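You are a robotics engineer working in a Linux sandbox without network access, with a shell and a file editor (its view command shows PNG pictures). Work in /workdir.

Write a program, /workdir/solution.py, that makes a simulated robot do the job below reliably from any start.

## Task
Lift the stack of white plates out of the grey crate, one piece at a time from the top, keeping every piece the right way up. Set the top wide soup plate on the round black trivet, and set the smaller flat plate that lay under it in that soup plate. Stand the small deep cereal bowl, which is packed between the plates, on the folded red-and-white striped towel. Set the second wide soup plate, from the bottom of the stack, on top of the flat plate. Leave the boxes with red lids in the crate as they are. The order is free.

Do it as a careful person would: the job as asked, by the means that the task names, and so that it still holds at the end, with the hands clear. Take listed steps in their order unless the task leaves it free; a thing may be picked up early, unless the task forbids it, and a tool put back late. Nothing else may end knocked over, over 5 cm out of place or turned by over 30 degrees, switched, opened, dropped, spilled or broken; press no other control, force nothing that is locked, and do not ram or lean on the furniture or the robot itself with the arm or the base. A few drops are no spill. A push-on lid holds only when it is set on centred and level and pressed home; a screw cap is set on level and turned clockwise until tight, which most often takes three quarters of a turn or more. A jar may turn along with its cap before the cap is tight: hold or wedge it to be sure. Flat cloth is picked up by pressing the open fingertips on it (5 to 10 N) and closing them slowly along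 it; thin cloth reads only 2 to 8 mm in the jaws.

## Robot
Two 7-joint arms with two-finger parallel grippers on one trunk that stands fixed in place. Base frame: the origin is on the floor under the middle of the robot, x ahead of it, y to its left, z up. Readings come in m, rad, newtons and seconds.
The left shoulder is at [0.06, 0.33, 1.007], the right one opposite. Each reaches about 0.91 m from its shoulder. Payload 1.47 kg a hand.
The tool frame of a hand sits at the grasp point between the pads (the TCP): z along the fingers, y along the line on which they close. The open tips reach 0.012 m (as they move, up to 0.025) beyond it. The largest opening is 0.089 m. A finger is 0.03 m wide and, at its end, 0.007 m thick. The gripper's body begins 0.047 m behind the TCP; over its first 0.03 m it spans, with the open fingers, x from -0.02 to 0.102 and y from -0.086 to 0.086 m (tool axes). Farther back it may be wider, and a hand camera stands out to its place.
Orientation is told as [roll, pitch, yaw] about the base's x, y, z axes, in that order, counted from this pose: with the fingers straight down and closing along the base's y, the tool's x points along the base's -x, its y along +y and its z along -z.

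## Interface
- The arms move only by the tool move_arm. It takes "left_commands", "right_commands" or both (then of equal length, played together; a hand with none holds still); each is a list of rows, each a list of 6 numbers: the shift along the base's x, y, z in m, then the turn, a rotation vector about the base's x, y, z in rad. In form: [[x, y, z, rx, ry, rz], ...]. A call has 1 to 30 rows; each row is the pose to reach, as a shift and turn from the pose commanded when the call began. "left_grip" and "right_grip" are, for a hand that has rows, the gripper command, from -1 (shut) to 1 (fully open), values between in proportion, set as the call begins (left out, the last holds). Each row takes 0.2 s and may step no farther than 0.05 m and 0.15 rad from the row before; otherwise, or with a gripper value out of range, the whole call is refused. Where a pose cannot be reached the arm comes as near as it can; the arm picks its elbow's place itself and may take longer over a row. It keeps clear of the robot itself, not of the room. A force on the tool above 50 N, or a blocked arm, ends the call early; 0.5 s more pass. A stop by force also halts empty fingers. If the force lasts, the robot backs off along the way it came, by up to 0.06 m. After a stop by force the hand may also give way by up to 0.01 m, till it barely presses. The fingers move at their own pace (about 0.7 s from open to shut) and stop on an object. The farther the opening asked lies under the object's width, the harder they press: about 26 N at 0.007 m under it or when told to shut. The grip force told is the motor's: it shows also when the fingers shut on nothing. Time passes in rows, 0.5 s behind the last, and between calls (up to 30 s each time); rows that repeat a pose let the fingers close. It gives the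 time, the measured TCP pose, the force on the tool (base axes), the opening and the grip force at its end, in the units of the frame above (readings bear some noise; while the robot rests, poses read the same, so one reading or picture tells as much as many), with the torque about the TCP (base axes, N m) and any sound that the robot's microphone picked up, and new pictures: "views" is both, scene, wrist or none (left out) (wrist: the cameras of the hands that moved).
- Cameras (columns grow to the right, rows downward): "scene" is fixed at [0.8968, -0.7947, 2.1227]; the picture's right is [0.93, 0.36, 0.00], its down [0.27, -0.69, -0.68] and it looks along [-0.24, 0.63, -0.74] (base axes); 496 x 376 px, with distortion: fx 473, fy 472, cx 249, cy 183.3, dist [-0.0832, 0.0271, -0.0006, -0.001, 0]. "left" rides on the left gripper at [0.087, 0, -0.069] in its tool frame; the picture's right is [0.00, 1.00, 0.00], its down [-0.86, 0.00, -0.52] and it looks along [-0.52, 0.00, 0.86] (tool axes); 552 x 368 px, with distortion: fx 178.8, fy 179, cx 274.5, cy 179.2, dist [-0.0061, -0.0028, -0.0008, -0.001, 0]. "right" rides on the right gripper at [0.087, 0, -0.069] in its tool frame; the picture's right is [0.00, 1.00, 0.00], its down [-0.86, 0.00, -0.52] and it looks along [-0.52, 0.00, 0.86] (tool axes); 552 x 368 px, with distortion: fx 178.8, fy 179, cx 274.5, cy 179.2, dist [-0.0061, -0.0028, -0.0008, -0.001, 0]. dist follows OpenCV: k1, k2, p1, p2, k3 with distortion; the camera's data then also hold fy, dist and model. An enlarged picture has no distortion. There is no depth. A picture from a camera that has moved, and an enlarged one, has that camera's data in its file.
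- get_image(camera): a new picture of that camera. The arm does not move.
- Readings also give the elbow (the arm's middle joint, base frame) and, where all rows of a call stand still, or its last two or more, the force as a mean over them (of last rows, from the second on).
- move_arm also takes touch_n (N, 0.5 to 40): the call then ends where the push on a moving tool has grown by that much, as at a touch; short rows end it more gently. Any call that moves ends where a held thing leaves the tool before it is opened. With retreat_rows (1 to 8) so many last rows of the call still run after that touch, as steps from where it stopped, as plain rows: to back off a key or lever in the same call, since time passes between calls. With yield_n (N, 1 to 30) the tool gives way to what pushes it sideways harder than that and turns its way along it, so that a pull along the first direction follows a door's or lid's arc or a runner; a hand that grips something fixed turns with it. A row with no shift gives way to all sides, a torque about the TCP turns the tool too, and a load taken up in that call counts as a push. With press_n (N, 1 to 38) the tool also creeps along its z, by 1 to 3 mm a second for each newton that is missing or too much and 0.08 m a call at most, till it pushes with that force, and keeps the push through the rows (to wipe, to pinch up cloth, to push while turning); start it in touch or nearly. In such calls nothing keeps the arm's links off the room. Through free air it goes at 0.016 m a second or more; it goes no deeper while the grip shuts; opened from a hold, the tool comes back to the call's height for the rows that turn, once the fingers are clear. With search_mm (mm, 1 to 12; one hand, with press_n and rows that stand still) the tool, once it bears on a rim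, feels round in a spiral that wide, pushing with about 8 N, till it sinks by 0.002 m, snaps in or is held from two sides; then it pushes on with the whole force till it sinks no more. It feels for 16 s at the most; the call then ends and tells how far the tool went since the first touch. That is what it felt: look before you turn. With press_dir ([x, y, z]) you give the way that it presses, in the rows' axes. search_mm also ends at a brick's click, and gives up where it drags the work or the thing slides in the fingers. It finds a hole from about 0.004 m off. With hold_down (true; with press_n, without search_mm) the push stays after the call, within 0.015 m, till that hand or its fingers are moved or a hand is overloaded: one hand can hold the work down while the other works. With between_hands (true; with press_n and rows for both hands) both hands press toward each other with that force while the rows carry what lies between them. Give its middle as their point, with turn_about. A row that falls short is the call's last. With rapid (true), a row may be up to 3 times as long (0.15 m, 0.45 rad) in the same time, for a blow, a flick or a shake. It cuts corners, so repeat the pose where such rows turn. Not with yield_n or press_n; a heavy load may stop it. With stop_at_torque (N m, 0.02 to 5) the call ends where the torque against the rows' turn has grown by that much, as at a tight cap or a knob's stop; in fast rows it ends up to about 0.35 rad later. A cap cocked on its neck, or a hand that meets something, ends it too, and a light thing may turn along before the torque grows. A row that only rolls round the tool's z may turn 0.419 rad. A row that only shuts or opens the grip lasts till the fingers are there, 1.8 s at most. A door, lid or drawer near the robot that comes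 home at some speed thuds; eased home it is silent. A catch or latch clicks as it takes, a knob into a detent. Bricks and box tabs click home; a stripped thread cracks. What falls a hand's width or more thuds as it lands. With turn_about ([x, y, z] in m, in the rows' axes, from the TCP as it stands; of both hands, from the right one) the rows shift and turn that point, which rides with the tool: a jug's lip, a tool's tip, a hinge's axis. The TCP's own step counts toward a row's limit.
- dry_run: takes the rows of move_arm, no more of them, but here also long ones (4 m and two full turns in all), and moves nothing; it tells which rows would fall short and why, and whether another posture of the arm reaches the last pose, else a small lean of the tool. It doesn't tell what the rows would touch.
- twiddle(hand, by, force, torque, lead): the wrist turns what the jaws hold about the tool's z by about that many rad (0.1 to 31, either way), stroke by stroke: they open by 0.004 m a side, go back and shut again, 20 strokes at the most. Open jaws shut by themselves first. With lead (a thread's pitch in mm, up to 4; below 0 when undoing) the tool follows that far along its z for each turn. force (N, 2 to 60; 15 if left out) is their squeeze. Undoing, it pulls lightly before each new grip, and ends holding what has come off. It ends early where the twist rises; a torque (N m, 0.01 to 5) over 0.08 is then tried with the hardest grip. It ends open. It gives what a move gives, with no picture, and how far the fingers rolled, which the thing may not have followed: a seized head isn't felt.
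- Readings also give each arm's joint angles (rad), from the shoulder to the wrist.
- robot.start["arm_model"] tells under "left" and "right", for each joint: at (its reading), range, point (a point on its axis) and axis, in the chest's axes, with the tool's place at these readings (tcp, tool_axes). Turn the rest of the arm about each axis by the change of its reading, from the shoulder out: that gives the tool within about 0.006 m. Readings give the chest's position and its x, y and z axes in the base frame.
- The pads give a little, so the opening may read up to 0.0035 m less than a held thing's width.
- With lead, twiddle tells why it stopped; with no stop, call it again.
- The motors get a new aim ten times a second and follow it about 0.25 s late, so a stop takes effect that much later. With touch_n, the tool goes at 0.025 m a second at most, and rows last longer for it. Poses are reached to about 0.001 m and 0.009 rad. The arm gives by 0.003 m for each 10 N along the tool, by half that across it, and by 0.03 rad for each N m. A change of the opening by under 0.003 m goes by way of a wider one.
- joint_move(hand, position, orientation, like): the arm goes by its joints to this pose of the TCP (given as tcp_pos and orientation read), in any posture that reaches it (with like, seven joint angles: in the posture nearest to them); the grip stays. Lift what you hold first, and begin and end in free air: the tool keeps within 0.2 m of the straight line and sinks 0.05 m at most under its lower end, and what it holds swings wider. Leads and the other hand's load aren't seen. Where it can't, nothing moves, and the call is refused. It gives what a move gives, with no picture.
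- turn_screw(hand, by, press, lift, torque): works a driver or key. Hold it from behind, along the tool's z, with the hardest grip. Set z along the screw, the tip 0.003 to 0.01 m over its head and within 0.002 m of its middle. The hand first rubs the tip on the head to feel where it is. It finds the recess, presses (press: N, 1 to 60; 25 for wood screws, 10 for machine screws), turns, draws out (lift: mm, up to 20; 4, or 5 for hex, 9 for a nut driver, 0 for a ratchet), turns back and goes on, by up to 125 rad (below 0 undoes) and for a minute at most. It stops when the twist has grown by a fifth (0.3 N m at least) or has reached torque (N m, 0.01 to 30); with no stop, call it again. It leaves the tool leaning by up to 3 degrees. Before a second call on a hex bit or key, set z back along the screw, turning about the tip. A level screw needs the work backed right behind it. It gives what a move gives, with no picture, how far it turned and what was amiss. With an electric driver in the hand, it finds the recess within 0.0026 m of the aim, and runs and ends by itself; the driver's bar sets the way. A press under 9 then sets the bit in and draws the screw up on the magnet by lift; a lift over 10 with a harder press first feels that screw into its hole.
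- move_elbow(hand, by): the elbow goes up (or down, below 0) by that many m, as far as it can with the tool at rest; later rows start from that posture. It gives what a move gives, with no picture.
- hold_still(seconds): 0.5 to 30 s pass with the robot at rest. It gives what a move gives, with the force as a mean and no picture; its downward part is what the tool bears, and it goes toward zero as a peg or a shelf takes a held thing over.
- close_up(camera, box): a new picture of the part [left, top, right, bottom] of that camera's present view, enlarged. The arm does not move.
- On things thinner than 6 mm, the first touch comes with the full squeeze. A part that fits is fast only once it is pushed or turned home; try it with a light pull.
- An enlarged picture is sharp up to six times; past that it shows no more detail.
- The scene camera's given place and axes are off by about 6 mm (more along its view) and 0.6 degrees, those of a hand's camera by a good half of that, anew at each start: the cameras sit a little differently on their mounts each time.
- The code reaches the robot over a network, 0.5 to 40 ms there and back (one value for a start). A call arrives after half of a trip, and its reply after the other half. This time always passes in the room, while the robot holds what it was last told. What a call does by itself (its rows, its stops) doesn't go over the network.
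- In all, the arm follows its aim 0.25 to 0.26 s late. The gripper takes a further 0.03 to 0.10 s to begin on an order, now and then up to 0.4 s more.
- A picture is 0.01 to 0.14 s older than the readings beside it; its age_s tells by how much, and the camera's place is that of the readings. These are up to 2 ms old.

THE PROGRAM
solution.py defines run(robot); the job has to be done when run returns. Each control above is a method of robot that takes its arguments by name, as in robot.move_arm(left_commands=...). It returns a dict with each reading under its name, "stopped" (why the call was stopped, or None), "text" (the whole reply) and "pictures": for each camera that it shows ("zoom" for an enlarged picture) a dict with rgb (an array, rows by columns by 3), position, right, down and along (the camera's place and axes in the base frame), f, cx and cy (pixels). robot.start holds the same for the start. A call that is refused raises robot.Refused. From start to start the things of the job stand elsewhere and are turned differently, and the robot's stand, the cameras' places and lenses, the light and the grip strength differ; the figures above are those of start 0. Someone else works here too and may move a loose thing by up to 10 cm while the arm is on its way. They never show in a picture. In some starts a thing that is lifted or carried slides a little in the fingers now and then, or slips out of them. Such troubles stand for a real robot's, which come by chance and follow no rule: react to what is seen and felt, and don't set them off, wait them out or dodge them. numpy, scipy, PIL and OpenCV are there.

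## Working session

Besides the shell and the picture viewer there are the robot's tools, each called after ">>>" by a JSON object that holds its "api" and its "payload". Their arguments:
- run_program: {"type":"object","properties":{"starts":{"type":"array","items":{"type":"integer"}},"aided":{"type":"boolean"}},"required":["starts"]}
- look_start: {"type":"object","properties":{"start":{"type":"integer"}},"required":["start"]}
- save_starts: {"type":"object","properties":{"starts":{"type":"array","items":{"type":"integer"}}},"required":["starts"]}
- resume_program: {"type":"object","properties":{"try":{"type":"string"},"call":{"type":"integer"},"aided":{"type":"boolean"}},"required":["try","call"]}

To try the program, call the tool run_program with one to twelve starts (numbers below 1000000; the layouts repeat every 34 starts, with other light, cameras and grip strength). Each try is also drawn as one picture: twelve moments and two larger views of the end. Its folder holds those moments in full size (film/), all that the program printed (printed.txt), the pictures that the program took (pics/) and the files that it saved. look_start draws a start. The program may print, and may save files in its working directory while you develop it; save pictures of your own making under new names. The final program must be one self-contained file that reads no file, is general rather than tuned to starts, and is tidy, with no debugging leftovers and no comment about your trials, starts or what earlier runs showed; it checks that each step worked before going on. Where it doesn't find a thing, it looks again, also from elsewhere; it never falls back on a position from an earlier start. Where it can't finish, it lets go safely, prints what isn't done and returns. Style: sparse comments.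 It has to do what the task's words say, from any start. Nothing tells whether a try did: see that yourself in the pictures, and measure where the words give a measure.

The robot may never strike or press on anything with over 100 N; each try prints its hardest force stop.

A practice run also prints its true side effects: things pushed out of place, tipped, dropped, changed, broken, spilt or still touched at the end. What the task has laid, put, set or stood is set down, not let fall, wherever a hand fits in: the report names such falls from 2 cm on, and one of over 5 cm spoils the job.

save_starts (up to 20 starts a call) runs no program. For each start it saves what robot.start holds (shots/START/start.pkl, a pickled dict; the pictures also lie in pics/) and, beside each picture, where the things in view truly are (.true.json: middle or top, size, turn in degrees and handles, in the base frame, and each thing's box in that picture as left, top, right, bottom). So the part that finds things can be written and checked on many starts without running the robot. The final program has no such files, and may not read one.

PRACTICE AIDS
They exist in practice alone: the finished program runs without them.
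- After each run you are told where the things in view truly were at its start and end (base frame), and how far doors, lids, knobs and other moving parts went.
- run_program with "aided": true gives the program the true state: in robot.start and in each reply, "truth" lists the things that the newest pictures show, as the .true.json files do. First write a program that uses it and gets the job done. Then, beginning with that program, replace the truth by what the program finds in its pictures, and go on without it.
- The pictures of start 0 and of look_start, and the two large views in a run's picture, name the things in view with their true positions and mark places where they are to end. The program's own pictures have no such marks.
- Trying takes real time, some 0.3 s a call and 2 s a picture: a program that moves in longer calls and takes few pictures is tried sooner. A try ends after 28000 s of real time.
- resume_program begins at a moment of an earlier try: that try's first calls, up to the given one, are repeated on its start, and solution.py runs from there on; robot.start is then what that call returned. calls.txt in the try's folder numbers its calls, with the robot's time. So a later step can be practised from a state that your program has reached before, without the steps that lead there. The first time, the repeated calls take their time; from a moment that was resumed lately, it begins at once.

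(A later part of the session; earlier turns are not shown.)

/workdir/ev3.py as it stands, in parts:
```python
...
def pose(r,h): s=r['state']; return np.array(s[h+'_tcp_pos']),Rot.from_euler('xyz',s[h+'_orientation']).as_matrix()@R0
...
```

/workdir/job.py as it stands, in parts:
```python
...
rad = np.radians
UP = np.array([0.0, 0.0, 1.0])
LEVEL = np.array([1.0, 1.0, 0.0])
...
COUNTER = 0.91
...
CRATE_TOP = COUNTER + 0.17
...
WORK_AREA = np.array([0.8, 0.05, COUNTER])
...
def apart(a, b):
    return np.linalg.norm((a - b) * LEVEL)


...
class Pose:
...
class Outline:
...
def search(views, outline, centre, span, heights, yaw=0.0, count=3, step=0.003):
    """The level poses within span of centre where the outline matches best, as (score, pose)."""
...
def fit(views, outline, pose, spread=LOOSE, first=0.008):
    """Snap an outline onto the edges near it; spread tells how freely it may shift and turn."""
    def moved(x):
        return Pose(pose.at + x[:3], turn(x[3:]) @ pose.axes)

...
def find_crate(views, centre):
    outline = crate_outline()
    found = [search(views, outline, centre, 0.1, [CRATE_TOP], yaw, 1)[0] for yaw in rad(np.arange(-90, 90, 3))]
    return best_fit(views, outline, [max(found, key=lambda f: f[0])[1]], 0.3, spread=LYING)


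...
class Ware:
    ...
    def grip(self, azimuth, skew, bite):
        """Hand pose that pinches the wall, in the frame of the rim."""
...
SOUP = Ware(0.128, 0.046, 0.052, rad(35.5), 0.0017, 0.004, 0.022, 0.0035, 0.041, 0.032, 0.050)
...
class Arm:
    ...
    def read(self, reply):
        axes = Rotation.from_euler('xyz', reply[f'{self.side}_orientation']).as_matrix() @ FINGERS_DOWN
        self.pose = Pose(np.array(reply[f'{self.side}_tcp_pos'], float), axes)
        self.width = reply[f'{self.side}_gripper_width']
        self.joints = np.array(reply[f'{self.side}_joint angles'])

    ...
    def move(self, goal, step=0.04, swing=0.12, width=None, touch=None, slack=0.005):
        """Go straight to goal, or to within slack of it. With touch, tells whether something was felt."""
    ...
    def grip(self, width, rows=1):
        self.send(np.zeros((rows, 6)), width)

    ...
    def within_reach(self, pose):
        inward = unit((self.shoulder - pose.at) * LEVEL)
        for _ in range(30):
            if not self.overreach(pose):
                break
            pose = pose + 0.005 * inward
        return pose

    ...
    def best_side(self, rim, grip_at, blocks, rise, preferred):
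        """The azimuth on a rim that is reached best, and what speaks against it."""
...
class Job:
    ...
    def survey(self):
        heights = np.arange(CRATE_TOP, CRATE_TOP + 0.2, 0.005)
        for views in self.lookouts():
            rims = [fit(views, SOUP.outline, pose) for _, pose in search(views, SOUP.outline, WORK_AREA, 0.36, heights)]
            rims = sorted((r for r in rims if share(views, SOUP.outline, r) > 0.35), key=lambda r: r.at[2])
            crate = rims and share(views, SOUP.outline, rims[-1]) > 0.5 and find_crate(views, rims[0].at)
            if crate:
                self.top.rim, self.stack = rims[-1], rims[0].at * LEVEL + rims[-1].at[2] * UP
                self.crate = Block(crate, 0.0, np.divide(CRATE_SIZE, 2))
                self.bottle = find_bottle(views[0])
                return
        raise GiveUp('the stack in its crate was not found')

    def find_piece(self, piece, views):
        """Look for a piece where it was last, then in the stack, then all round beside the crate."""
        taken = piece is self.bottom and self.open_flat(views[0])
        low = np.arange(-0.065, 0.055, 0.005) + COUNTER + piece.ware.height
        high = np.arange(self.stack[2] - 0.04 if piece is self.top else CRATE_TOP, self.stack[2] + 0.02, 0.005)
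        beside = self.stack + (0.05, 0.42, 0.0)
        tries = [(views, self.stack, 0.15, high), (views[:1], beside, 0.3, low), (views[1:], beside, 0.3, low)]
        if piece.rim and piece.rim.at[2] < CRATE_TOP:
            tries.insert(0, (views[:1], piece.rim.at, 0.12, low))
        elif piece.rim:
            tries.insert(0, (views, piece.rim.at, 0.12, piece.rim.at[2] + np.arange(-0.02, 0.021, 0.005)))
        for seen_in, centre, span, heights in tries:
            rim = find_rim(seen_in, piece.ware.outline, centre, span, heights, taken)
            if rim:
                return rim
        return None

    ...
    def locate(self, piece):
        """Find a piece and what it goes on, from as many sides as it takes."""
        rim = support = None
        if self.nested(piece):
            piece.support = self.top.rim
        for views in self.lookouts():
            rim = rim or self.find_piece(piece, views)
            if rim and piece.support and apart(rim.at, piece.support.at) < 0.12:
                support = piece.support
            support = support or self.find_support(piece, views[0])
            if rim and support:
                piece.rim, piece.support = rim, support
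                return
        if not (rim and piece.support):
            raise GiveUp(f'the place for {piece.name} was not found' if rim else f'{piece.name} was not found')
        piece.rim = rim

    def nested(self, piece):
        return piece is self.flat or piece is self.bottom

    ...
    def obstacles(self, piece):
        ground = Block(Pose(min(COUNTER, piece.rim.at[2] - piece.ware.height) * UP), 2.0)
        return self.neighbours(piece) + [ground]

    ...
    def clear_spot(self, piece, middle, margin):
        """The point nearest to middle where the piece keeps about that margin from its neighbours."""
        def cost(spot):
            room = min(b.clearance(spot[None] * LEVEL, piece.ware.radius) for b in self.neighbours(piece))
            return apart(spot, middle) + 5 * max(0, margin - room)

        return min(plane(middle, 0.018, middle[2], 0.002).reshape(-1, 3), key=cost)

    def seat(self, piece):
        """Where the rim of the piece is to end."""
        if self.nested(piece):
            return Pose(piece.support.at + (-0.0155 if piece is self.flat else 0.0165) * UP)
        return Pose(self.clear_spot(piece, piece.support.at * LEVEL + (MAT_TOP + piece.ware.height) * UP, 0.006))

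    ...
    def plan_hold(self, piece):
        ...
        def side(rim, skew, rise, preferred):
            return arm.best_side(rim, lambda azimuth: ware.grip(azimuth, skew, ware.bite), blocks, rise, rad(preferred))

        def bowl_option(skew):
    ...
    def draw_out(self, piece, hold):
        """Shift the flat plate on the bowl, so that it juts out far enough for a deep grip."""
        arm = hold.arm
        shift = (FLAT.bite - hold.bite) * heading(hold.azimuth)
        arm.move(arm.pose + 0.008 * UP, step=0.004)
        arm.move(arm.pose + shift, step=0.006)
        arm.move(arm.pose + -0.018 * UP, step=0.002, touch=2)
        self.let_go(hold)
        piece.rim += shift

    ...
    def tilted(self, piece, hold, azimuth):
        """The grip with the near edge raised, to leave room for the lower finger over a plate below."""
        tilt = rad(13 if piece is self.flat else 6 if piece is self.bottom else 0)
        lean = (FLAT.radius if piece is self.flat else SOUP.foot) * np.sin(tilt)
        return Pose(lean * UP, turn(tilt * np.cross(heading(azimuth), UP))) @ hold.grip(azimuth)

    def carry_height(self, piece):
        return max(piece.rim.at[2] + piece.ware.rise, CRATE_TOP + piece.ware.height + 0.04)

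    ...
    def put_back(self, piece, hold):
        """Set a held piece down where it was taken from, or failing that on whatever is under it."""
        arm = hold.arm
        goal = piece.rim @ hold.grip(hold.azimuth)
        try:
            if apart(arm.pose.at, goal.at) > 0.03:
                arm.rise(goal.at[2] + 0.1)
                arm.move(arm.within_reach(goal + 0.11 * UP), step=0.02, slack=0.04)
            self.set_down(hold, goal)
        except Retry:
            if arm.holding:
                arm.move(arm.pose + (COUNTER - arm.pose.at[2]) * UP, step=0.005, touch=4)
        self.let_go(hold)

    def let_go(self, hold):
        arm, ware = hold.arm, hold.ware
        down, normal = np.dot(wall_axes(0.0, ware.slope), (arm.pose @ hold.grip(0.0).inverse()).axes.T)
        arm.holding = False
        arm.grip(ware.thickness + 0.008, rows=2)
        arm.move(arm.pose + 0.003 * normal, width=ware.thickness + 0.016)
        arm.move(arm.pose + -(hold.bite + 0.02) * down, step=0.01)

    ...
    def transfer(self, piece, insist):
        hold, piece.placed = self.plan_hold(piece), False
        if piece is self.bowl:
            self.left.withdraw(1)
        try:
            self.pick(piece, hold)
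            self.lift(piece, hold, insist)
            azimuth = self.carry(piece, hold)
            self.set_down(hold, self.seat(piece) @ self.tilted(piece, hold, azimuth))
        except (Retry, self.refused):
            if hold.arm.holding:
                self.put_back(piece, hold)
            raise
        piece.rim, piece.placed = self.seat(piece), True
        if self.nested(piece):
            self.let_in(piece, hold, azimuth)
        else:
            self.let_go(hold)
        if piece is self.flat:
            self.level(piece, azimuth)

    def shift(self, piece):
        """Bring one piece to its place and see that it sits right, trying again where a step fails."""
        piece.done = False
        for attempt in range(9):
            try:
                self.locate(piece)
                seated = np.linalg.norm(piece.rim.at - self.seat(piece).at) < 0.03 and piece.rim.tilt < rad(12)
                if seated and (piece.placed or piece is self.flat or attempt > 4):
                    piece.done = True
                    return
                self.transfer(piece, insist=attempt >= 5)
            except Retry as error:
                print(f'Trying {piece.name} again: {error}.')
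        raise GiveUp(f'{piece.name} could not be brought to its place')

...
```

```bash
cd /workdir; cat slides.py; cat exp.py | head -60; cat summ.py
```

```text
import pickle,sys,glob,numpy as np
from job import *
np.set_printoptions(precision=0,suppress=True,linewidth=200)
for d in sorted(sum([glob.glob('runs/%s'%a) for a in sys.argv[1:]],[])):
    log=pickle.load(open(d+'/log.pkl','rb')); seen=set(); rows=[]; prev=None
    for r in log:
        tag=r['tag'].split('<')[0]; st=r['state']
        if tag in('pick','aim'): 
            if rows: 
                if np.ptp([x[1] for x in rows],axis=0).max()>4 or rows[0][2]>3: print(d[5:],rows[0][0],'F%.0f'%rows[0][5],' '.join('%s t%d w%.0f @%.0f'%(x[1],x[2],x[3],x[4]) for x in rows))
            rows=[]
        if tag not in('lift','carry','inspect') : continue
        for h in('left','right'):
            if st[h+'_gripper_width']<0.03:
                p=np.array(st[h+'_tcp_pos']); R=Rotation.from_euler('xyz',st[h+'_orientation']).as_matrix()@FINGERS_DOWN
                c=[t for t in r.get('truth') or [] if t['name'] in('striped soup bowl','side plate','cereal bowl') and np.linalg.norm(t['centre']-p)<0.15 and (t['name']=='cereal bowl')==(h=='right')]
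                if c and st['clock'] not in seen and r['cam']==h:
                    t=max(c,key=lambda t:t['centre'][2]); seen.add(st['clock'])
                    rows.append((t['name'][:6],1000*R.T@(t['centre']-p),t.get('tilt',0),1000*st[h+'_gripper_width'],st['clock'],st[h+'_finger_force']))
    if rows and (np.ptp([x[1] for x in rows],axis=0).max()>4 or rows[0][2]>3): print(d[5:],rows[0][0],'F%.0f'%rows[0][5],' '.join('%s t%d w%.0f @%.0f'%(x[1],x[2],x[3],x[4]) for x in rows))
import sys; sys.path.insert(0,'/workdir')
import numpy as np, job, pickle
from job import *
np.set_printoptions(precision=4,suppress=True,linewidth=200)
S0=pickle.load(open('/workdir/shots/0/start.pkl','rb'))
def truth(robot):
    r=robot.get_image(camera='left'); T={t['name']:t for t in r['truth'] if t['centre'][2]<1.0}
    print({k[:5]:(v['centre'],v.get('tilt')) for k,v in T.items() if k in('side plate','striped soup bowl')}); return T
def run(robot):
    robot.start={**S0,**robot.start}
    J=Job(robot); arm=J.left
    T=truth(robot); flat=np.array(T['side plate']['centre']); soup=np.array(T['striped soup bowl']['centre'])
    r=best_fit([arm.see()],FLAT.outline,[Pose(soup+0.0065*UP)],0.5,first=0.02); print('seen',r and (r.at,np.degrees(r.tilt)))
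    out=unit(-arm.pose.z*LEVEL); off=(flat-soup)@out; print('off',off)
    spot=flat*LEVEL+0.085*out+(0.974-0.0135)*UP
    goal=Pose(spot-TIP*arm.pose.z,arm.pose.axes)
    arm.move(goal+0.022*UP,width=0.0)
    print(arm.move(goal+-0.01*UP,step=0.003,touch=2),arm.pose.at-goal.at)
    rows=np.outer(np.linspace(0,1,14),np.r_[-off*(1.15*out+0.6*UP),0,0,0])
    r=robot.move_arm(left_commands=rows.tolist(),press_n=3,press_dir=[0,0,-1]); arm.read(r); print(r['left_wrist_force'],arm.pose.at-goal.at,r['stopped'],r['clock'])
    arm.move(arm.pose+0.04*UP)
    truth(robot)
import sys,re,pickle,glob,os,numpy as np
def final(d):
    L=pickle.load(open(d+'/log.pkl','rb')); last={}; first={}
    for r in L:
        tr=r.get('truth') or []
        for n in set(t['name'] for t in tr):
            v=sorted([t for t in tr if t['name']==n],key=lambda t:t['centre'][2])
            if n=='striped soup bowl' and len(v)<2 and n in last:
                t=v[0]; o=last[n]; k=int(np.argmin([np.linalg.norm(np.subtract(a['centre'],t['centre'])) for a in o]))
                if len(o)==2 and o[1]['centre'][2]>1.0 and t['centre'][2]>0.96: k=1
                o=list(o); o[k]=t; v=sorted(o,key=lambda t:t['centre'][2])
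            last[n]=v; first.setdefault(n,v)
    return first,last
for d in sorted(sum([glob.glob('runs/%s_*'%a) for a in sys.argv[1:]],[]),key=lambda d:(d[:8],int(d.split('start')[1]))):
    if not os.path.exists(d+'/log.pkl'): print(d,'no log'); continue
    f,l=final(d); T=open(d+'/trace.txt').read()
    def off(a,b): return '%2.0f/t%s'%(1000*np.linalg.norm(np.subtract(a['centre'],b['centre'])[:2]),a.get('tilt'))
    try:
        s=l['striped soup bowl']; o='top %s flat %s last %s bowl %s'%(off(s[0],l['trivet'][0]),off(l['side plate'][0],s[0]),off(s[1],s[0]),off(l['cereal bowl'][0],l['folded tea towel'][0]))
    except Exception as e: o=repr(e)
    b=[]; 
    for blk in T.split('~ plan_hold')[1:]:
        m=re.findall(r'measure bite ([\d.]+) droop ([\d.]+)',blk)
        b.append('-'.join('%.0f%s'%(1000*float(x),'v%.0f'%(1000*float(y)) if float(y)>0.008 else '') for x,y in m))
    mv=[n for n in('trivet','folded tea towel') if n in f and np.linalg.norm(np.subtract(f[n][0]['centre'],l[n][0]['centre']))>0.008]
    print(d[5:],o,'|',' '.join(b),'|',*re.findall(r'^(?:Trying|Stopped|Traceback|The ).*',T,re.M),*re.findall(r"'heard': '(.*?)'",T),*(['moved',mv] if mv else []),'short%d'%T.count('out of reach') if 'out of reach' in T else '')
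```

View /workdir/runs/028_start9/film.png

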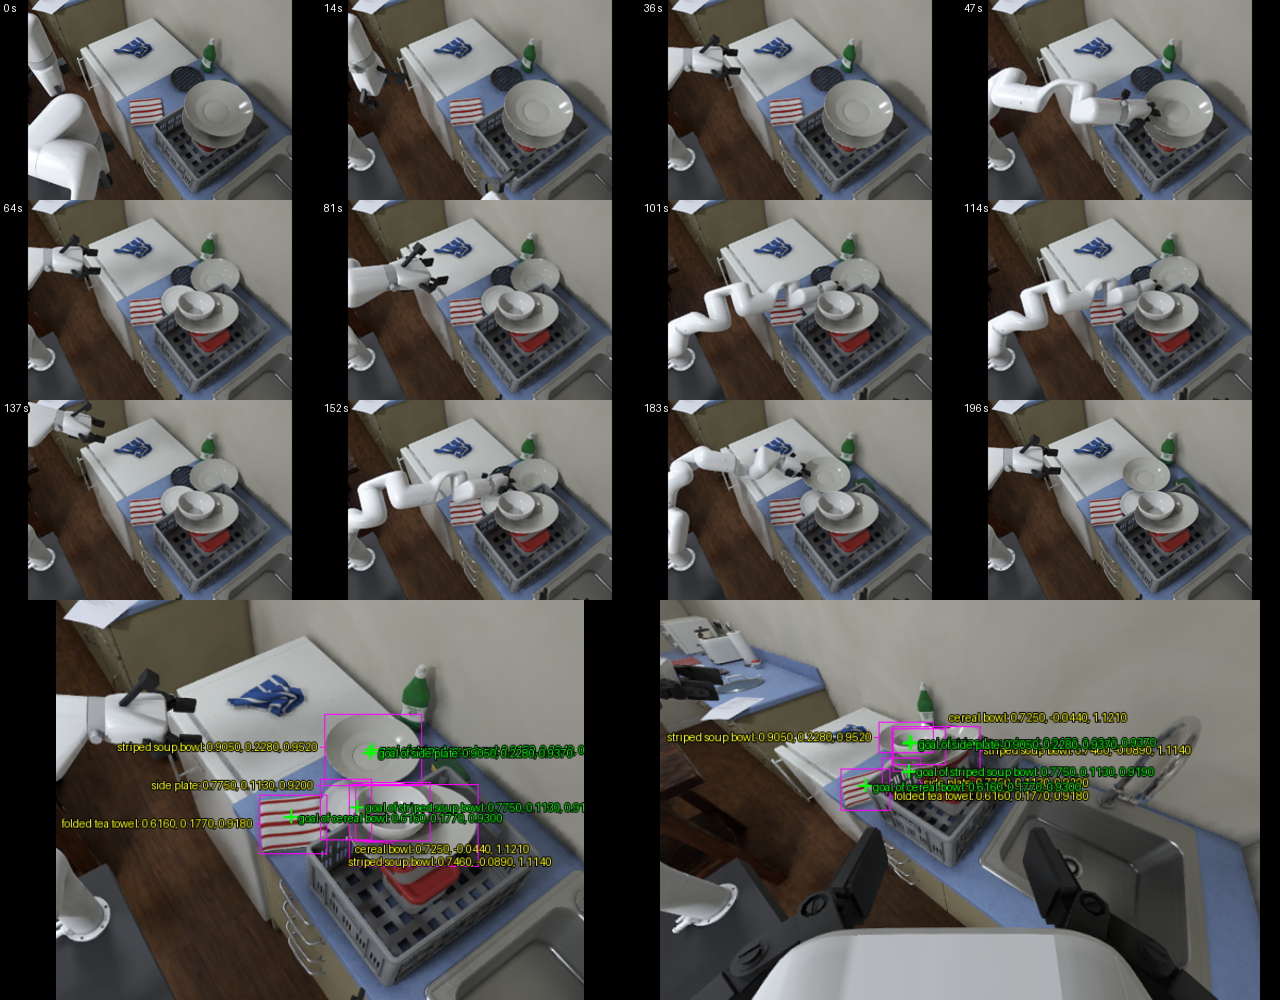

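```bash
cd /workdir; ls runs/028_start9/pics | head -60; python3 slides.py '028_start9' '028_start7' '028_start31' '021_*' '018_*'
```

```text
000_left.json
000_left.png
000_right.json
000_right.png
000_scene.json
000_scene.png
005_zoom.json
005_zoom.png
011_zoom.json
011_zoom.png
015_left.json
015_left.png
016_right.json
016_right.png
017_left.json
017_left.png
019_right.json
019_right.png
023_left.json
023_left.png
025_left.json
025_left.png
032_left.json
032_left.png
033_right.json
033_right.png
036_left.json
036_left.png
037_right.json
037_right.png
045_left.json
045_left.png
046_right.json
046_right.png
050_left.json
050_left.png
051_right.json
051_right.png
055_left.json
055_left.png
056_right.json
056_right.png
059_left.json
059_left.png
060_right.json
060_right.png
065_left.json
065_left.png
067_left.json
067_left.png
075_left.json
075_left.png
076_right.json
076_right.png
079_left.json
079_left.png
080_right.json
080_right.png
098_left.json
098_left.png
018_start11 side p F27 [-0. 28. 83.] t6 w5 @118 [-0. 28. 83.] t15 w5 @122 [-0. 28. 83.] t15 w5 @127 [-0. 28. 83.] t15 w5 @131
018_start15 side p F26 [ 2. 28. 81.] t7 w4 @115 [ 2. 28. 81.] t15 w4 @119 [ 1. 28. 79.] t15 w4 @123 [ 2. 28. 79.] t16 w4 @127
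018_start15 stripe F26 [  3.  54. 100.] t2 w5 @235 [  3.  54. 100.] t7 w5 @238 [ -1.  55. 106.] t6 w4 @242 [ -0.  55. 105.] t6 w4 @246
018_start16 side p F21 [-1. 27. 83.] t8 w5 @112 [-2. 26. 85.] t16 w6 @115 [-1. 25. 84.] t17 w6 @120 [-1. 26. 83.] t16 w6 @122
018_start19 stripe F26 [ -0.  55. 100.] t0 w4 @50 [ -0.  55. 100.] t1 w4 @52 [ -1.  55. 107.] t0 w4 @57 [ -1.  54. 110.] t0 w4 @60
018_start19 side p F27 [-1. 27. 85.] t6 w5 @113 [-2. 28. 85.] t15 w5 @116 [ 2. 27. 81.] t16 w4 @121 [ 1. 28. 81.] t15 w4 @124
018_start19 cereal F28 [-19.  58.  42.] t7 w14 @165 [-19.  58.  42.] t8 w14 @168 [-20.  58.  42.] t8 w14 @172 [-20.  58.  43.] t8 w14 @175
018_start20 side p F28 [-1. 28. 84.] t7 w5 @115 [-1. 28. 83.] t15 w5 @119 [-1. 28. 83.] t15 w5 @124 [-1. 28. 83.] t15 w5 @127
018_start21 side p F26 [ 2. 28. 82.] t7 w4 @118 [ 1. 28. 82.] t15 w4 @121 [ 1. 28. 82.] t15 w4 @125 [ 2. 27. 81.] t15 w4 @129
018_start22 side p F26 [ 3. 27. 84.] t7 w5 @118 [ 2. 28. 84.] t15 w5 @120 [ 3. 27. 85.] t16 w5 @125 [ 2. 28. 85.] t16 w5 @128
018_start22 cereal F28 [-19.  58.  41.] t6 w14 @172 [-19.  59.  41.] t7 w14 @175 [-19.  59.  43.] t8 w14 @179 [-19.  58.  43.] t8 w14 @182
018_start22 stripe F27 [  5.  53. 101.] t2 w5 @274 [  5.  53. 102.] t7 w5 @277 [  2.  55. 111.] t6 w4 @281 [  0.  54. 111.] t6 w4 @284
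018_start3 side p F24 [ 2. 28. 83.] t6 w4 @108 [ 3. 28. 83.] t15 w4 @111 [ 3. 28. 83.] t15 w4 @116 [-0. 27. 80.] t16 w4 @119
018_start4 side p F22 [ 1. 28. 81.] t7 w4 @106 [ 1. 28. 81.] t15 w5 @109 [ 3. 28. 80.] t15 w4 @114 [ 3. 27. 81.] t15 w4 @118
018_start6 side p F26 [ 2. 28. 82.] t7 w5 @108 [ 2. 28. 82.] t15 w5 @112 [ 0. 28. 79.] t15 w5 @116 [-0. 28. 79.] t15 w5 @119
018_start6 stripe F28 [  0.  44. 106.] t8 w8 @288
018_start6 stripe F28 [  1.  43. 107.] t8 w9 @331
018_start6 stripe F3 [  0.  33. 112.] t11 w14 @373 [ -0.  34. 113.] t18 w11 @377 [ -0.  34. 113.] t17 w11 @380 [  1.  34. 112.] t18 w11 @383
018_start6 cereal F28 [-20.  61.  36.] t2 w14 @451 [-22.  59.  40.] t8 w14 @455 [-21.  58.  40.] t9 w14 @457 [-21.  58.  40.] t9 w14 @460
018_start8 stripe F27 [-2. 54. 99.] t2 w4 @48 [-2. 55. 99.] t2 w4 @51 [ -1.  55. 108.] t2 w4 @56 [ -1.  54. 108.] t2 w4 @59
018_start8 side p F26 [-0. 27. 81.] t6 w5 @111 [-0. 28. 82.] t14 w5 @114 [ 2. 28. 82.] t16 w5 @118 [ 2. 28. 82.] t15 w5 @122
018_start8 stripe F26 [  2.  55. 101.] t2 w4 @215 [  1.  55. 101.] t6 w4 @218 [  1.  55. 101.] t6 w4 @222 [  0.  55. 107.] t6 w4 @226
018_start9 side p F27 [-1. 28. 83.] t7 w5 @113 [-2. 27. 83.] t15 w5 @116 [-2. 27. 82.] t15 w5 @121 [-2. 27. 83.] t15 w5 @124
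018_start9 stripe F27 [  0.  54. 101.] t2 w5 @226 [ -0.  54. 100.] t6 w5 @229 [ -2.  55. 107.] t6 w4 @234 [ -3.  54. 107.] t7 w4 @238
021_start2 side p F27 [-0. 28. 79.] t8 w4 @111 [ 0. 27. 80.] t15 w4 @113 [ 0. 28. 80.] t15 w4 @117 [ 0. 28. 80.] t15 w4 @121
021_start23 stripe F26 [ -3.  55. 101.] t0 w4 @48 [ -3.  55. 101.] t1 w4 @50 [ -3.  54. 108.] t1 w4 @54 [ -2.  55. 108.] t1 w4 @57
021_start23 side p F27 [-3. 28. 86.] t7 w5 @110 [-3. 27. 85.] t15 w5 @112 [-1. 28. 85.] t15 w5 @116 [-1. 27. 84.] t16 w5 @119
021_start23 cereal F28 [-24.  63.  31.] t1 w14 @161 [-24.  63.  36.] t4 w13 @162 [-24.  62.  37.] t5 w13 @167 [-22.  64.  33.] t6 w12 @170
021_start23 stripe F27 [ -2.  55. 102.] t1 w4 @211 [ -1.  56. 101.] t6 w4 @213 [ -2.  55. 102.] t6 w4 @217 [ -2.  55. 109.] t6 w4 @219
021_start24 stripe F20 [  2.  55. 100.] t1 w4 @49 [ 2. 55. 99.] t1 w4 @51 [  3.  55. 105.] t1 w4 @56 [  2.  55. 104.] t1 w4 @60
021_start24 side p F19 [ 5. 27. 81.] t8 w4 @113 [ 5. 27. 82.] t16 w4 @116 [ 5. 26. 82.] t16 w4 @120 [ 4. 27. 82.] t16 w4 @123
021_start24 cereal F21 [-19.  59.  42.] t6 w14 @164 [-18.  59.  42.] t6 w14 @166 [-19.  59.  42.] t7 w14 @170 [-20.  58.  42.] t7 w14 @173
021_start24 stripe F21 [ 4. 53. 99.] t1 w6 @227 [  4.  54. 100.] t7 w6 @229 [ 4. 53. 99.] t7 w6 @232 [  3.  52. 104.] t7 w5 @235
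021_start25 stripe F27 [ 0. 55. 99.] t1 w4 @49 [-0. 55. 99.] t1 w4 @51 [ -1.  55. 106.] t1 w4 @56 [ -1.  54. 106.] t0 w4 @59
021_start25 side p F26 [ 2. 28. 82.] t7 w5 @113 [ 2. 28. 83.] t15 w5 @114 [ 3. 28. 80.] t15 w5 @118 [ 3. 28. 80.] t15 w5 @121
021_start25 cereal F28 [-15.  58.  45.] t5 w14 @163
021_start25 cereal F28 [-18.  60.  50.] t6 w14 @206 [-17.  59.  50.] t7 w14 @208 [-12.  63.  47.] t2 w13 @212 [-12.  63.  47.] t2 w13 @214
021_start25 stripe F28 [  5.  53. 100.] t1 w5 @256 [  5.  54. 100.] t7 w5 @259 [  2.  53. 104.] t7 w5 @262 [  2.  54. 104.] t7 w5 @265
021_start26 side p F27 [-1. 28. 82.] t7 w5 @113 [-1. 27. 82.] t15 w5 @115 [-1. 28. 82.] t15 w5 @120 [-0. 28. 83.] t15 w5 @122
021_start28 stripe F22 [ -1.  55. 103.] t1 w4 @50 [ -2.  19. 121.] t18 w15 @51
021_start28 side p F23 [-1. 27. 85.] t6 w4 @148 [-1. 28. 84.] t15 w4 @150 [-0. 28. 80.] t15 w4 @154 [-1. 27. 80.] t15 w4 @158
021_start28 stripe F10 [ -3.  29. 120.] t14 w11 @255
021_start28 stripe F22 [ -2.  55. 103.] t0 w4 @286 [ -2.  54. 102.] t6 w4 @289 [ -1.  54. 106.] t6 w4 @293 [ -1.  55. 106.] t6 w4 @296
021_start29 stripe F26 [ -3.  55. 101.] t0 w4 @48 [ -3.  54. 101.] t1 w4 @49 [ -2.  55. 106.] t1 w4 @54 [ -2.  55. 111.] t1 w4 @57
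021_start29 side p F27 [-1. 28. 84.] t6 w5 @108 [-1. 28. 84.] t15 w5 @110 [-2. 27. 84.] t15 w5 @114 [-1. 28. 84.] t15 w5 @117
021_start29 cereal F28 [-22.  65.  45.] t4 w11 @159
021_start29 cereal F29 [-20.  62.  35.] t1 w14 @202 [-19.  62.  35.] t1 w14 @204 [-20.  61.  43.] t6 w14 @208 [-19.  61.  42.] t6 w14 @211
021_start29 stripe F27 [ -3.  41. 122.] t8 w7 @255
021_start29 stripe F27 [ -5.  36. 135.] t10 w7 @284
021_start31 side p F27 [ 3. 28. 82.] t6 w5 @107 [ 4. 29. 82.] t15 w5 @109 [ 4. 28. 82.] t15 w5 @114 [ 3. 29. 83.] t15 w5 @117
021_start32 side p F27 [ 0. 28. 83.] t7 w5 @108 [ 2. 28. 82.] t15 w4 @110 [ 1. 27. 82.] t15 w4 @113 [ 1. 27. 82.] t15 w4 @116
021_start32 stripe F26 [ -3.  54. 102.] t1 w4 @210 [ -4.  54. 102.] t6 w4 @212 [ -2.  55. 107.] t6 w4 @216 [ -2.  55. 108.] t6 w4 @218
021_start33 side p F27 [-0. 28. 85.] t7 w5 @108 [-0. 28. 85.] t15 w5 @110 [-1. 28. 84.] t15 w5 @114 [-0. 28. 85.] t15 w5 @117
021_start5 side p F26 [ 2. 28. 83.] t7 w4 @110 [ 2. 28. 82.] t15 w4 @112 [ 2. 28. 82.] t15 w4 @116 [ 2. 28. 83.] t15 w4 @119
021_start7 stripe F26 [ -3.  54. 101.] t2 w4 @49 [ -3.  54. 100.] t1 w4 @52 [  0.  55. 104.] t2 w4 @56 [ -0.  55. 108.] t1 w4 @61
021_start7 side p F27 [ 4. 27. 82.] t8 w4 @112 [ 3. 28. 82.] t15 w4 @115 [ 3. 28. 82.] t15 w4 @119 [ 3. 26. 82.] t16 w4 @122
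028_start31 side p F27 [ 3. 28. 84.] t6 w5 @151 [ 4. 28. 84.] t15 w5 @154 [ 3. 28. 83.] t15 w5 @159 [ 3. 28. 84.] t15 w5 @162
028_start7 stripe F27 [ -2.  54. 100.] t2 w4 @56 [ -1.  22. 120.] t17 w14 @58
028_start7 stripe F27 [ -2.  53. 100.] t13 w5 @134 [-2. 53. 99.] t2 w5 @139 [ -3.  54. 100.] t2 w5 @142 [ -2.  53. 100.] t2 w5 @146
028_start7 side p F27 [-0. 28. 81.] t10 w5 @217 [-1. 28. 81.] t15 w5 @219 [ 0. 26. 82.] t15 w5 @224 [ 0. 28. 81.] t15 w5 @229
028_start9 stripe F26 [ -1.  55. 103.] t11 w4 @103 [  1.  55. 111.] t2 w4 @107
028_start9 stripe F27 [ 1. 53. 99.] t11 w4 @162 [ -0.  55. 102.] t2 w4 @166 [  0.  55. 102.] t1 w4 @170 [ -1.  55. 102.] t2 w4 @174
```

```bash
cd /workdir; awk '/FAULT/{f=1} f' runs/028_start31/trace.txt | cut -c1-200 | grep -v "joint_move\|best_fit None" | head -50
```

```text
FAULT
154 234 r carry [0.4895, 0.0903, 1.1253] F [0.4, 0.1, 0.4] T0.04 w 0.0001 q [0.4 0.1 0.2 1. ] 
Trying the cereal bowl again: it slipped out of the fingers.
155 235 r rise<withdraw [0.4913, 0.092, 1.2708] F [-0.1, 0.4, -0.4] T0.04 w 0.0001 q [0.4 0.3 0.1 1.4] 
156 238 r withdraw [0.6708, -0.2287, 1.3151] F [0.4, 0.5, 0.5] T0.05 w 0.0001 q [0.1 0.2 0.1 1.3] 
       cereal b [0.538, 0.1, 0.961] t0
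   ~ best_fit [0.5385, 0.1002, 0.9952] t2 [0.947] r0.073
   ~ plan_hold az 190 skew 25
164 273 r grasp<pick [0.4482, 0.0838, 1.2318] F [0.1, 0.0, 0.5] T0.01 w 0.0888 q [0.4 0.1 0.2 1.3] 
165 274 r grasp<pick [0.4496, 0.0809, 1.1046] F [-0.1, 0.1, -0.2] T0.07 w 0.0341 q [ 0.4 -0.   0.3  0.9] 
   ~ best_fit [0.5371, 0.102, 0.9917] t1 [0.96] r0.073
167 276 r grasp<pick [0.4564, 0.0831, 1.0282] F [0.1, 0.3, 0.4] T0.02 w 0.0341 q [0.4 0.  0.3 0.7] 
   ~ best_fit [0.5376, 0.1017, 0.9915] t1 [0.91] r0.073
169 277 r grasp<pick [0.4601, 0.084, 1.0173] F [-0.5, -0.3, 0.7] T0.02 w 0.0341 q [0.4 0.  0.3 0.7] 
170 279 r grasp<pick [0.469, 0.0859, 0.9821] F [-0.1, 0.2, 0.9] T0.06 w 0.0341 q [0.4 0.1 0.3 0.6] 
171 280 r grasp<pick [0.4683, 0.0852, 0.9832] F [0.5, 0.0, -0.1] T0.02 w 0.0203 q [0.4 0.1 0.3 0.6] 
172 281 r grip<grasp [0.4684, 0.0851, 0.9832] F [0.0, -0.4, -0.1] T0.09 w 0.0132 q [0.4 0.1 0.3 0.6] 
   ~ grasp bite 0.0320
173 282 r lift [0.4681, 0.0831, 1.0198] F [-0.4, 0.2, -4.6] T0.22 w 0.0132 q [0.4 0.1 0.3 0.7] 
       cereal b [0.536, 0.1, 0.997] t0
   ~ best_fit [0.5362, 0.1007, 1.0292] t1 [0.521 0.793] r0.073
   ~ measure bite 0.0320 droop 0.000
176 286 r lift [0.4686, 0.0858, 1.1776] F [0.3, -0.1, -2.3] T0.24 w 0.0132 q [0.4 0.1 0.3 1.1] 
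       cereal b [0.536, 0.103, 1.154] t1
   ~ best_fit [0.5363, 0.1031, 1.1872] t2 [0.464 0.731] r0.073
   ~ measure bite 0.0320 droop 0.000
179 288 r carry [0.4897, 0.0905, 1.1778] F [0.0, 0.0, -3.7] T0.21 w 0.0132 q [0.4 0.1 0.2 1.1] 
       cereal b [0.559, 0.101, 1.153] t2
   ~ best_fit [0.5608, 0.1023, 1.1819] t1 [0.102 0.592] r0.073
   ~ measure bite 0.0268 droop 0.000
   ~ find_towel [0.5606, 0.1002, 0.928] t0
183 291 r carry [0.487, 0.0891, 1.1018] F [0.4, -0.8, -3.7] T0.22 w 0.0132 q [0.4 0.1 0.2 0.9] 
       cereal b [0.556, 0.1, 1.078] t1
   ~ best_fit [0.5551, 0.0997, 1.113] t3 [0.57  0.481] r0.073
   ~ measure bite 0.0388 droop 0.005
   ~ find_towel [0.5606, 0.1008, 0.928] t0
187 294 r carry [0.4928, 0.0908, 1.0074] F [-0.3, -0.4, -2.4] T0.20 w 0.0132 q [0.4 0.1 0.3 0.6] 
188 295 r set_down [0.4926, 0.0896, 1.0024] F [-0.7, -0.2, -3.6] T0.21 w 0.0132 q [0.4 0.1 0.3 0.6] 
189 297 r set_down [0.4923, 0.0921, 0.9844] F [-0.7, 0.0, -1.9] T0.06 w 0.0132 q [0.4 0.2 0.3 0.6] {'stopped in row 9 (right hand)': 'the force on the tool changed by as much as was asked; the command
190 298 r grip<let_go [0.4923, 0.0921, 0.9845] F [0.2, 0.4, 0.1] T0.03 w 0.0203 q [0.4 0.2 0.3 0.6] 
191 300 r let_go [0.4954, 0.0925, 0.9844] F [-0.2, 0.1, 0.0] T0.01 w 0.0283 q [0.4 0.2 0.3 0.6] 
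192 302 r let_go [0.4801, 0.091, 1.0411] F [-0.6, -0.7, 0.0] T0.04 w 0.0283 q [0.4 0.1 0.3 0.7] 
193 303 r rise<withdraw [0.4825, 0.0896, 1.2717] F [-0.1, -0.1, -0.3] T0.05 w 0.0283 q [0.4 0.2 0.1 1.4] 
194 306 r withdraw [0.6705, -0.2275, 1.3155] F [-0.2, -0.6, 0.4] T0.03 w 0.0283 q [0.1 0.2 0.1 1.3] 
       cereal b [0.561, 0.103, 0.961] t0
   ~ best_fit [0.5623, 0.1033, 0.9958] t3 [0.921] r0.073
   ~ best_fit [0.8193, 0.1806, 0.9531] t1 [0.961] r0.099
   ~ best_fit [0.6992, -0.1799, 1.1362] t0 [0.962 0.777] r0.127
   ~ best_fit [0.8116, 0.1793, 0.9752] t0 [0.744] r0.127
   ~ plan_hold az 101 skew 0
```

```bash
cd /workdir; awk '/FAULT/{f=1} f' runs/028_start14/trace.txt | cut -c1-220 | grep -v "joint_move\|best_fit None" | head -36
```

```text
FAULT
162 251 l carry [0.7783, 0.2109, 1.2359] F [0.7, -0.4, 1.1] T0.02 w 0.0 q [-0.   0.6  0.6  1.2] 
Trying the second soup plate again: it slipped out of the fingers.
163 252 l rise<withdraw [0.7429, 0.217, 1.2594] F [0.4, -0.8, 0.4] T0.02 w 0.0 q [-0.1  0.4  0.6  1.2] 
164 253 l withdraw [0.7402, 0.2, 1.301] F [-0.5, -0.6, 0.8] T0.04 w 0.0 q [0.2 0.2 0.3 0.6] 
       side pla [0.901, 0.229, 0.949] t0 | striped  [0.889, 0.228, 0.969] t0 | striped  [0.901, 0.23, 0.952] t0
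   ~ best_fit [0.8872, 0.2287, 0.9975] t1 [0.846] r0.127
   ~ plan_hold az 133 skew 0
170 274 l grasp<pick [0.7607, 0.3606, 1.233] F [-0.7, 0.0, 0.4] T0.15 w 0.0888 q [-0.3  0.5  0.9  1.2] 
171 275 l grasp<pick [0.7602, 0.367, 1.0802] F [-0.3, 0.5, -1.4] T0.04 w 0.0223 q [-0.3  0.4  1.   1. ] 
   ~ best_fit [0.8915, 0.2305, 0.9913] t0 [0.951] r0.127
173 276 l grasp<pick [0.787, 0.3432, 1.0215] F [0.2, 0.5, 1.5] T0.04 w 0.0223 q [-0.3  0.6  1.   0.9] 
       oblong b [0.8, -0.083, 1.081] t0 | plastic  [0.8, -0.084, 0.995] t0 | square b [0.8, -0.083, 1.013] t0
   ~ best_fit [0.8917, 0.2293, 0.9933] t0 [0.883] r0.127
175 278 l grasp<pick [0.7925, 0.3358, 1.0145] F [-0.8, -0.2, -0.7] T0.02 w 0.0223 q [-0.2  0.6  1.   0.9] 
176 279 l grasp<pick [0.8027, 0.3246, 1.0036] F [-0.1, 0.0, 0.8] T0.06 w 0.0223 q [-0.2  0.6  1.   0.8] {'stopped in row 7 (left hand)': 'the force on the tool changed by as much as was asked; the commanded p'}
177 281 l grasp<pick [0.7769, 0.3517, 1.032] F [-0.6, 0.9, 0.5] T0.02 w 0.0223 q [-0.3  0.5  1.   0.9] 
Trying the second soup plate again: the fingers met something on the way in.
178 283 l rise<withdraw [0.7464, 0.3489, 1.2597] F [0.2, 0.7, -0.1] T0.01 w 0.0223 q [-0.3  0.5  0.8  1.3] 
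179 285 l withdraw [0.7409, 0.2014, 1.2988] F [-0.6, 0.1, 0.8] T0.04 w 0.0223 q [0.2 0.2 0.3 0.6] 
       striped  [0.89, 0.228, 0.969] t0
   ~ best_fit [0.8879, 0.2285, 0.9968] t2 [0.85] r0.127
   ~ plan_hold az 133 skew 0
185 297 l grasp<pick [0.76, 0.3617, 1.2337] F [-0.2, -0.7, 0.4] T0.06 w 0.0887 q [-0.3  0.5  0.9  1.2] 
186 299 l grasp<pick [0.7647, 0.363, 1.0772] F [-0.7, -0.4, 0.1] T0.03 w 0.0215 q [-0.3  0.5  1.   1. ] 
   ~ best_fit [0.8919, 0.23, 0.9922] t0 [0.946] r0.127
188 300 l grasp<pick [0.7864, 0.345, 1.0203] F [0.3, -0.6, 0.1] T0.02 w 0.0215 q [-0.3  0.6  1.   0.9] 
   ~ best_fit [0.8915, 0.2301, 0.9928] t0 [0.925] r0.127
190 301 l grasp<pick [0.7925, 0.3361, 1.0153] F [0.2, -0.2, -0.1] T0.03 w 0.0215 q [-0.3  0.6  1.   0.8] 
191 303 l grasp<pick [0.8032, 0.3256, 1.0027] F [-0.3, -0.1, 0.8] T0.03 w 0.0215 q [-0.3  0.6  1.   0.8] {'stopped in row 7 (left hand)': 'the force on the tool changed by as much as was asked; the commanded p'}
192 304 l grasp<pick [0.7765, 0.351, 1.0314] F [-0.5, -0.2, -0.2] T0.06 w 0.0215 q [-0.3  0.5  1.   0.9] 
Trying the second soup plate again: the fingers met something on the way in.
193 307 l rise<withdraw [0.747, 0.3507, 1.2607] F [0.6, 0.0, 0.3] T0.03 w 0.0215 q [-0.3  0.5  0.8  1.3] 
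194 308 l withdraw [0.7396, 0.201, 1.298] F [0.7, -0.6, 0.4] T0.06 w 0.0215 q [0.1 0.2 0.3 0.6] 
       side pla [0.902, 0.229, 0.949] t0 | striped  [0.902, 0.229, 0.952] t0
   ~ best_fit [0.8867, 0.2287, 0.9982] t1 [0.847] r0.127
```

```bash
cd /workdir; for s in 10 26 12; do echo == $s; awk '/FAULT/{f=1} f' runs/028_start$s/trace.txt | cut -c1-200 | grep -v "joint_move\|rise<\|withdraw" | uniq -c | head -22; done
```

```text
== 10
      1 FAULT
      1 34 72 l carry [0.737, 0.2465, 1.2723] F [0.0, 0.8, 0.6] T0.03 w 0.0002 q [-0.2  0.3  0.6  0.9] 
      1 Trying the top soup plate again: it slipped out of the fingers.
      1        striped  [0.746, 0.403, 0.874] t0 | trivet [0.829, 0.17, 0.919] t0
      8    ~ best_fit None r0.127
      1    ~ best_fit [0.8293, 0.1695, 0.9251] t0 [0.949] r0.090
     24    ~ best_fit None r0.127
      1 Stopped: the top soup plate was not found. Not in place: the top soup plate, the flat plate, the cereal bowl, the second soup plate
== 26
      1 FAULT
      1 33 72 l carry [0.724, 0.3114, 1.2047] F [0.7, -0.2, -0.1] T0.03 w 0.0002 q [-0.   0.2  0.8  0.8] 
      1 Trying the top soup plate again: it slipped out of the fingers.
      1        folded t [0.533, 0.17, 0.918] t0 | striped  [0.679, 0.43, 0.882] t9 | trivet [0.815, 0.247, 0.919] t0
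      8    ~ best_fit None r0.127
      1    ~ best_fit [0.8184, 0.2476, 0.9262] t0 [0.931] r0.090
      4    ~ best_fit None r0.127
      1    ~ best_fit [0.6745, 0.4375, 0.9319] t11 [0.691] r0.127
      1    ~ plan_hold az 210 skew 0
      1 45 113 l grasp<pick [0.5232, 0.3569, 1.2304] F [0.7, 0.0, 0.2] T0.03 w 0.0889 q [ 0.  -0.5 -0.4  0.9] 
      1 46 114 l grasp<pick [0.5215, 0.3558, 1.0479] F [0.1, 0.6, -0.5] T0.05 w 0.0217 q [-0.2 -0.5 -0.6  0.4] 
      1    ~ best_fit None r0.127
      1 Trying the top soup plate again: it is not where it was.
      8    ~ best_fit None r0.127
      1    ~ best_fit [0.8184, 0.2473, 0.9261] t0 [0.933] r0.090
      1    ~ best_fit [0.6752, 0.4372, 0.9293] t10 [0.685] r0.127
      1    ~ plan_hold az 210 skew 0
      1 60 148 l grasp<pick [0.5226, 0.3538, 1.2304] F [-0.3, 0.1, -0.4] T0.02 w 0.0887 q [ 0.  -0.5 -0.4  0.9] 
      1 61 151 l grasp<pick [0.5218, 0.3575, 1.0468] F [-0.3, 0.0, -0.3] T0.03 w 0.0225 q [-0.2 -0.5 -0.7  0.4] 
      1    ~ best_fit None r0.127
      1 Trying the top soup plate again: it is not where it was.
      8    ~ best_fit None r0.127
== 12
      1 FAULT
      1 165 256 l carry [0.8309, 0.3412, 1.1703] F [0.5, 0.0, -0.2] T0.03 w 0.0 q [-0.1  0.6  0.6  1. ] 
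      1 Trying the second soup plate again: it slipped out of the fingers.
      1        striped  [0.902, 0.308, 0.975] t7
      2    ~ best_fit None r0.099
      4    ~ best_fit None r0.127
      1    ~ best_fit [0.9362, 0.3031, 0.9671] t4 [0.615] r0.127
      1    ~ plan_hold az 154 skew 0
      1 173 280 l grasp<pick [0.7743, 0.3799, 1.231] F [-0.1, 0.5, 0.0] T0.06 w 0.0891 q [-0.1  0.4  0.6  0.9] 
      1 174 282 l grasp<pick [0.7737, 0.3795, 1.0669] F [0.4, 0.0, 1.0] T0.03 w 0.022 q [-0.2  0.4  0.9  0.6] 
      1    ~ best_fit [0.9259, 0.3019, 0.9796] t5 [0.5] r0.127
      1 176 283 l grasp<pick [0.7886, 0.3694, 1.0169] F [0.1, 0.0, -0.3] T0.02 w 0.022 q [-0.2  0.5  1.   0.5] 
      1    ~ best_fit None r0.127
      1 Trying the second soup plate again: it is not where it was.
      1        striped  [0.902, 0.307, 0.975] t7
      2    ~ best_fit None r0.099
      1    ~ best_fit [0.9893, 0.2864, 0.9222] t8 [0.608] r0.127
      1 Stopped: there is no way to grip the second soup plate where it lies. Not in place: the second soup plate
```

```bash
cd /workdir; cat ds.py; cat after.py
```

```text
"""lookout pairs with calibrated cameras and the truth, from the logs"""
import pickle,glob,sys,numpy as np,job
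from job import *
START=pickle.load(open(sorted(glob.glob('shots/*/start.pkl'))[0],'rb'))
class Fake:
    start=START; Refused=Exception
    def get_image(s,**k): return s.cur
    def close_up(s,**k): return s.cur
def load(d):
    L=pickle.load(open(d+'/log.pkl','rb')); F=Fake(); J=Job(F); out=[]; known={}
    arms={'left':J.left,'right':J.right}
    for i,r in enumerate(L):
        a=arms[r['cam']]; a.read(r['state']); F.cur=r
        if r['tag'].startswith('calibrate'):
            o=finger_outline(); v=[a.look([1])] if True else None
            a.camera_fix=Pose(np.zeros(3)); v=[a.look([1])]
            seeds=[a.pose+a.pose.axes@(x,0,z) for x in(-.005,0,.005) for z in(-.006,0,.006)]
            s=best_fit(v,o,seeds,0.75,spread=[0.004]*3+[0.005]*3,first=0.006)
            if s: a.camera_fix=s.inverse()@a.pose
        else:
            r['view']=a.see([1] if 'zoom' in r['pictures'] else None) if r['tag'] in WANT or r['tag'].split('<')[0] in WANT else None
    return L
WANT=('','survey')
def pairs(d):
    L=load(d)
    for a,b in zip(L,L[1:]):
        if a['tag'] in('','survey') and a['cam']=='left' and b['cam']=='right':
            yield a['n'],[a['view'],b['view']],(a.get('truth') or [])+(b.get('truth') or [])
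import sys,re,glob
for d in sorted(glob.glob('runs/%s'%sys.argv[1]),key=lambda d:int(d.split('start')[1])):
    T=open(d+'/trace.txt').read()
    if 'FAULT' not in T: print(d,'no fault'); continue
    A=T[T.index('FAULT'):].split('\n')
    print(d[5:],A[1][:60])
    tr=[l for l in A if l.startswith('       ')]
    print('   ',tr[0].strip()[:260] if tr else '')
    k=next((i for i,l in enumerate(A) if 'plan_hold' in l or l.startswith('Stopped')),len(A))
    print('   ',' ; '.join(l.strip()[11:] for l in A[:k] if 'best_fit' in l and 'None' not in l)[:260])
```

```bash
cd /workdir; cp job.py /tmp/job_v5.py; python3 - <<'E'
s=open('job.py').read()
def rep(a,b):
    global s
    assert s.count(a)==1,(s.count(a),a)
    s=s.replace(a,b)
rep("""            rims = [fit(views, SOUP.outline, pose) for _, pose in search(views, SOUP.outline, WORK_AREA, 0.36, heights)]
""","""            found = search(views, SOUP.outline, WORK_AREA, 0.36, heights)
            rims = [fit(views, SOUP.outline, pose) for _, pose in found]
""")
rep("""    def find_piece(self, piece, views):
""","""    def follow_crate(self, piece, views):
        \"\"\"A piece that lies off the stack's place may tell that the crate has been moved.\"\"\"
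        if piece.rim.at[2] > CRATE_TOP and apart(piece.rim.at, self.stack) > 0.03:
            crate = find_crate(views, piece.rim.at)
            if crate and apart(crate.at, self.crate.pose.at) > 0.01:
                self.stack = (crate.at + self.stack - self.crate.pose.at) * LEVEL + self.stack[2] * UP
                self.crate.pose = crate

    def find_piece(self, piece, views):
""")
rep("""                piece.rim, piece.support = rim, support
                return
""","""                piece.rim, piece.support = rim, support
                self.follow_crate(piece, views)
                return
""")
rep("""            return arm.best_side(rim, lambda azimuth: ware.grip(azimuth, skew, ware.bite), blocks, rise, rad(preferred))
""","""            return arm.best_side(rim, lambda a: ware.grip(a, skew, ware.bite), blocks, rise, rad(preferred))
""")
rep("""        arm = hold.arm
        for rise in (self.carry_height(piece) - self.seat(piece).at[2], 0.11, 0.11, 0.11):
            entry = Pose(self.clear_spot(piece, self.seat(piece).at, 0.018))
            azimuth, _ = arm.best_side(entry, lambda a: self.tilted(piece, hold, a), self.obstacles(piece), 0.15, rad(-28))
""","""        arm, blocks = hold.arm, self.obstacles(piece)
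        for rise in (self.carry_height(piece) - self.seat(piece).at[2], 0.11, 0.11, 0.11):
            entry = Pose(self.clear_spot(piece, self.seat(piece).at, 0.018))
            azimuth, _ = arm.best_side(entry, lambda a: self.tilted(piece, hold, a), blocks, 0.15, rad(-28))
""")
rep("""        except Retry:
            if arm.holding:
                arm.move(arm.pose + (COUNTER - arm.pose.at[2]) * UP, step=0.005, touch=4)
        self.let_go(hold)
""","""        except (Retry, self.refused):
            with suppress(Retry):
                if arm.holding:
                    arm.move(arm.within_reach(arm.pose + (COUNTER - arm.pose.at[2]) * UP), step=0.005, touch=4)
        self.let_go(hold)
""")
rep("""                if seated and (piece.placed or piece is self.flat or attempt > 4):
""","""                if seated and (piece.placed or self.nested(piece)):
""")
open('job.py','w').write(s)
E
awk 'length>118{print FILENAME": "FNR": "length}' job.py; python3 -m pyflakes job.py 2>/dev/null; python3 -c "import job"
```

```text
(no output)
```

>>> {"api": "run_program", "payload": {"starts": [101], "aided": true}}

```text
start 101: the program ran to its end; ended at 268 s after 186 calls; force stops 0; side effects: none; picture: runs/029_start101/film.png
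truly, at the start (base frame, m): striped soup bowl middle [0.759, -0.175, 1.188], turned 0.0 degrees; trivet middle [0.849, 0.203, 0.919], turned 178.0 degrees; side plate middle [0.75, -0.18, 1.168], turned 0.0 degrees; cereal bowl middle [0.75, -0.18, 1.129], turned 0.0 degrees; folded tea towel middle [0.614, 0.114, 0.918], turned -64.0 degrees; striped soup bowl middle [0.75, -0.18, 1.113], turned 0.0 degrees
truly, at the end (base frame, m): striped soup bowl middle [0.849, 0.202, 0.952], turned -23.0 degrees; trivet middle [0.849, 0.203, 0.919], turned 178.0 degrees; side plate middle [0.838, 0.214, 0.951], turned 14.0 degrees; cereal bowl middle [0.613, 0.129, 0.961], turned 37.0 degrees; folded tea towel middle [0.614, 0.114, 0.918], turned -64.0 degrees; striped soup bowl middle [0.849, 0.199, 0.971], turned 39.0 degrees
truly, parts that move: top sink unit drawer slides from 0 (shut) to 475 (open) mm: 0 at the start, 0 to 0 on the way, 0 at the end; second sink unit drawer slides from 0 (shut) to 475 (open) mm: 0 at the start, 0 to 0 on the way, 0 at the end
```

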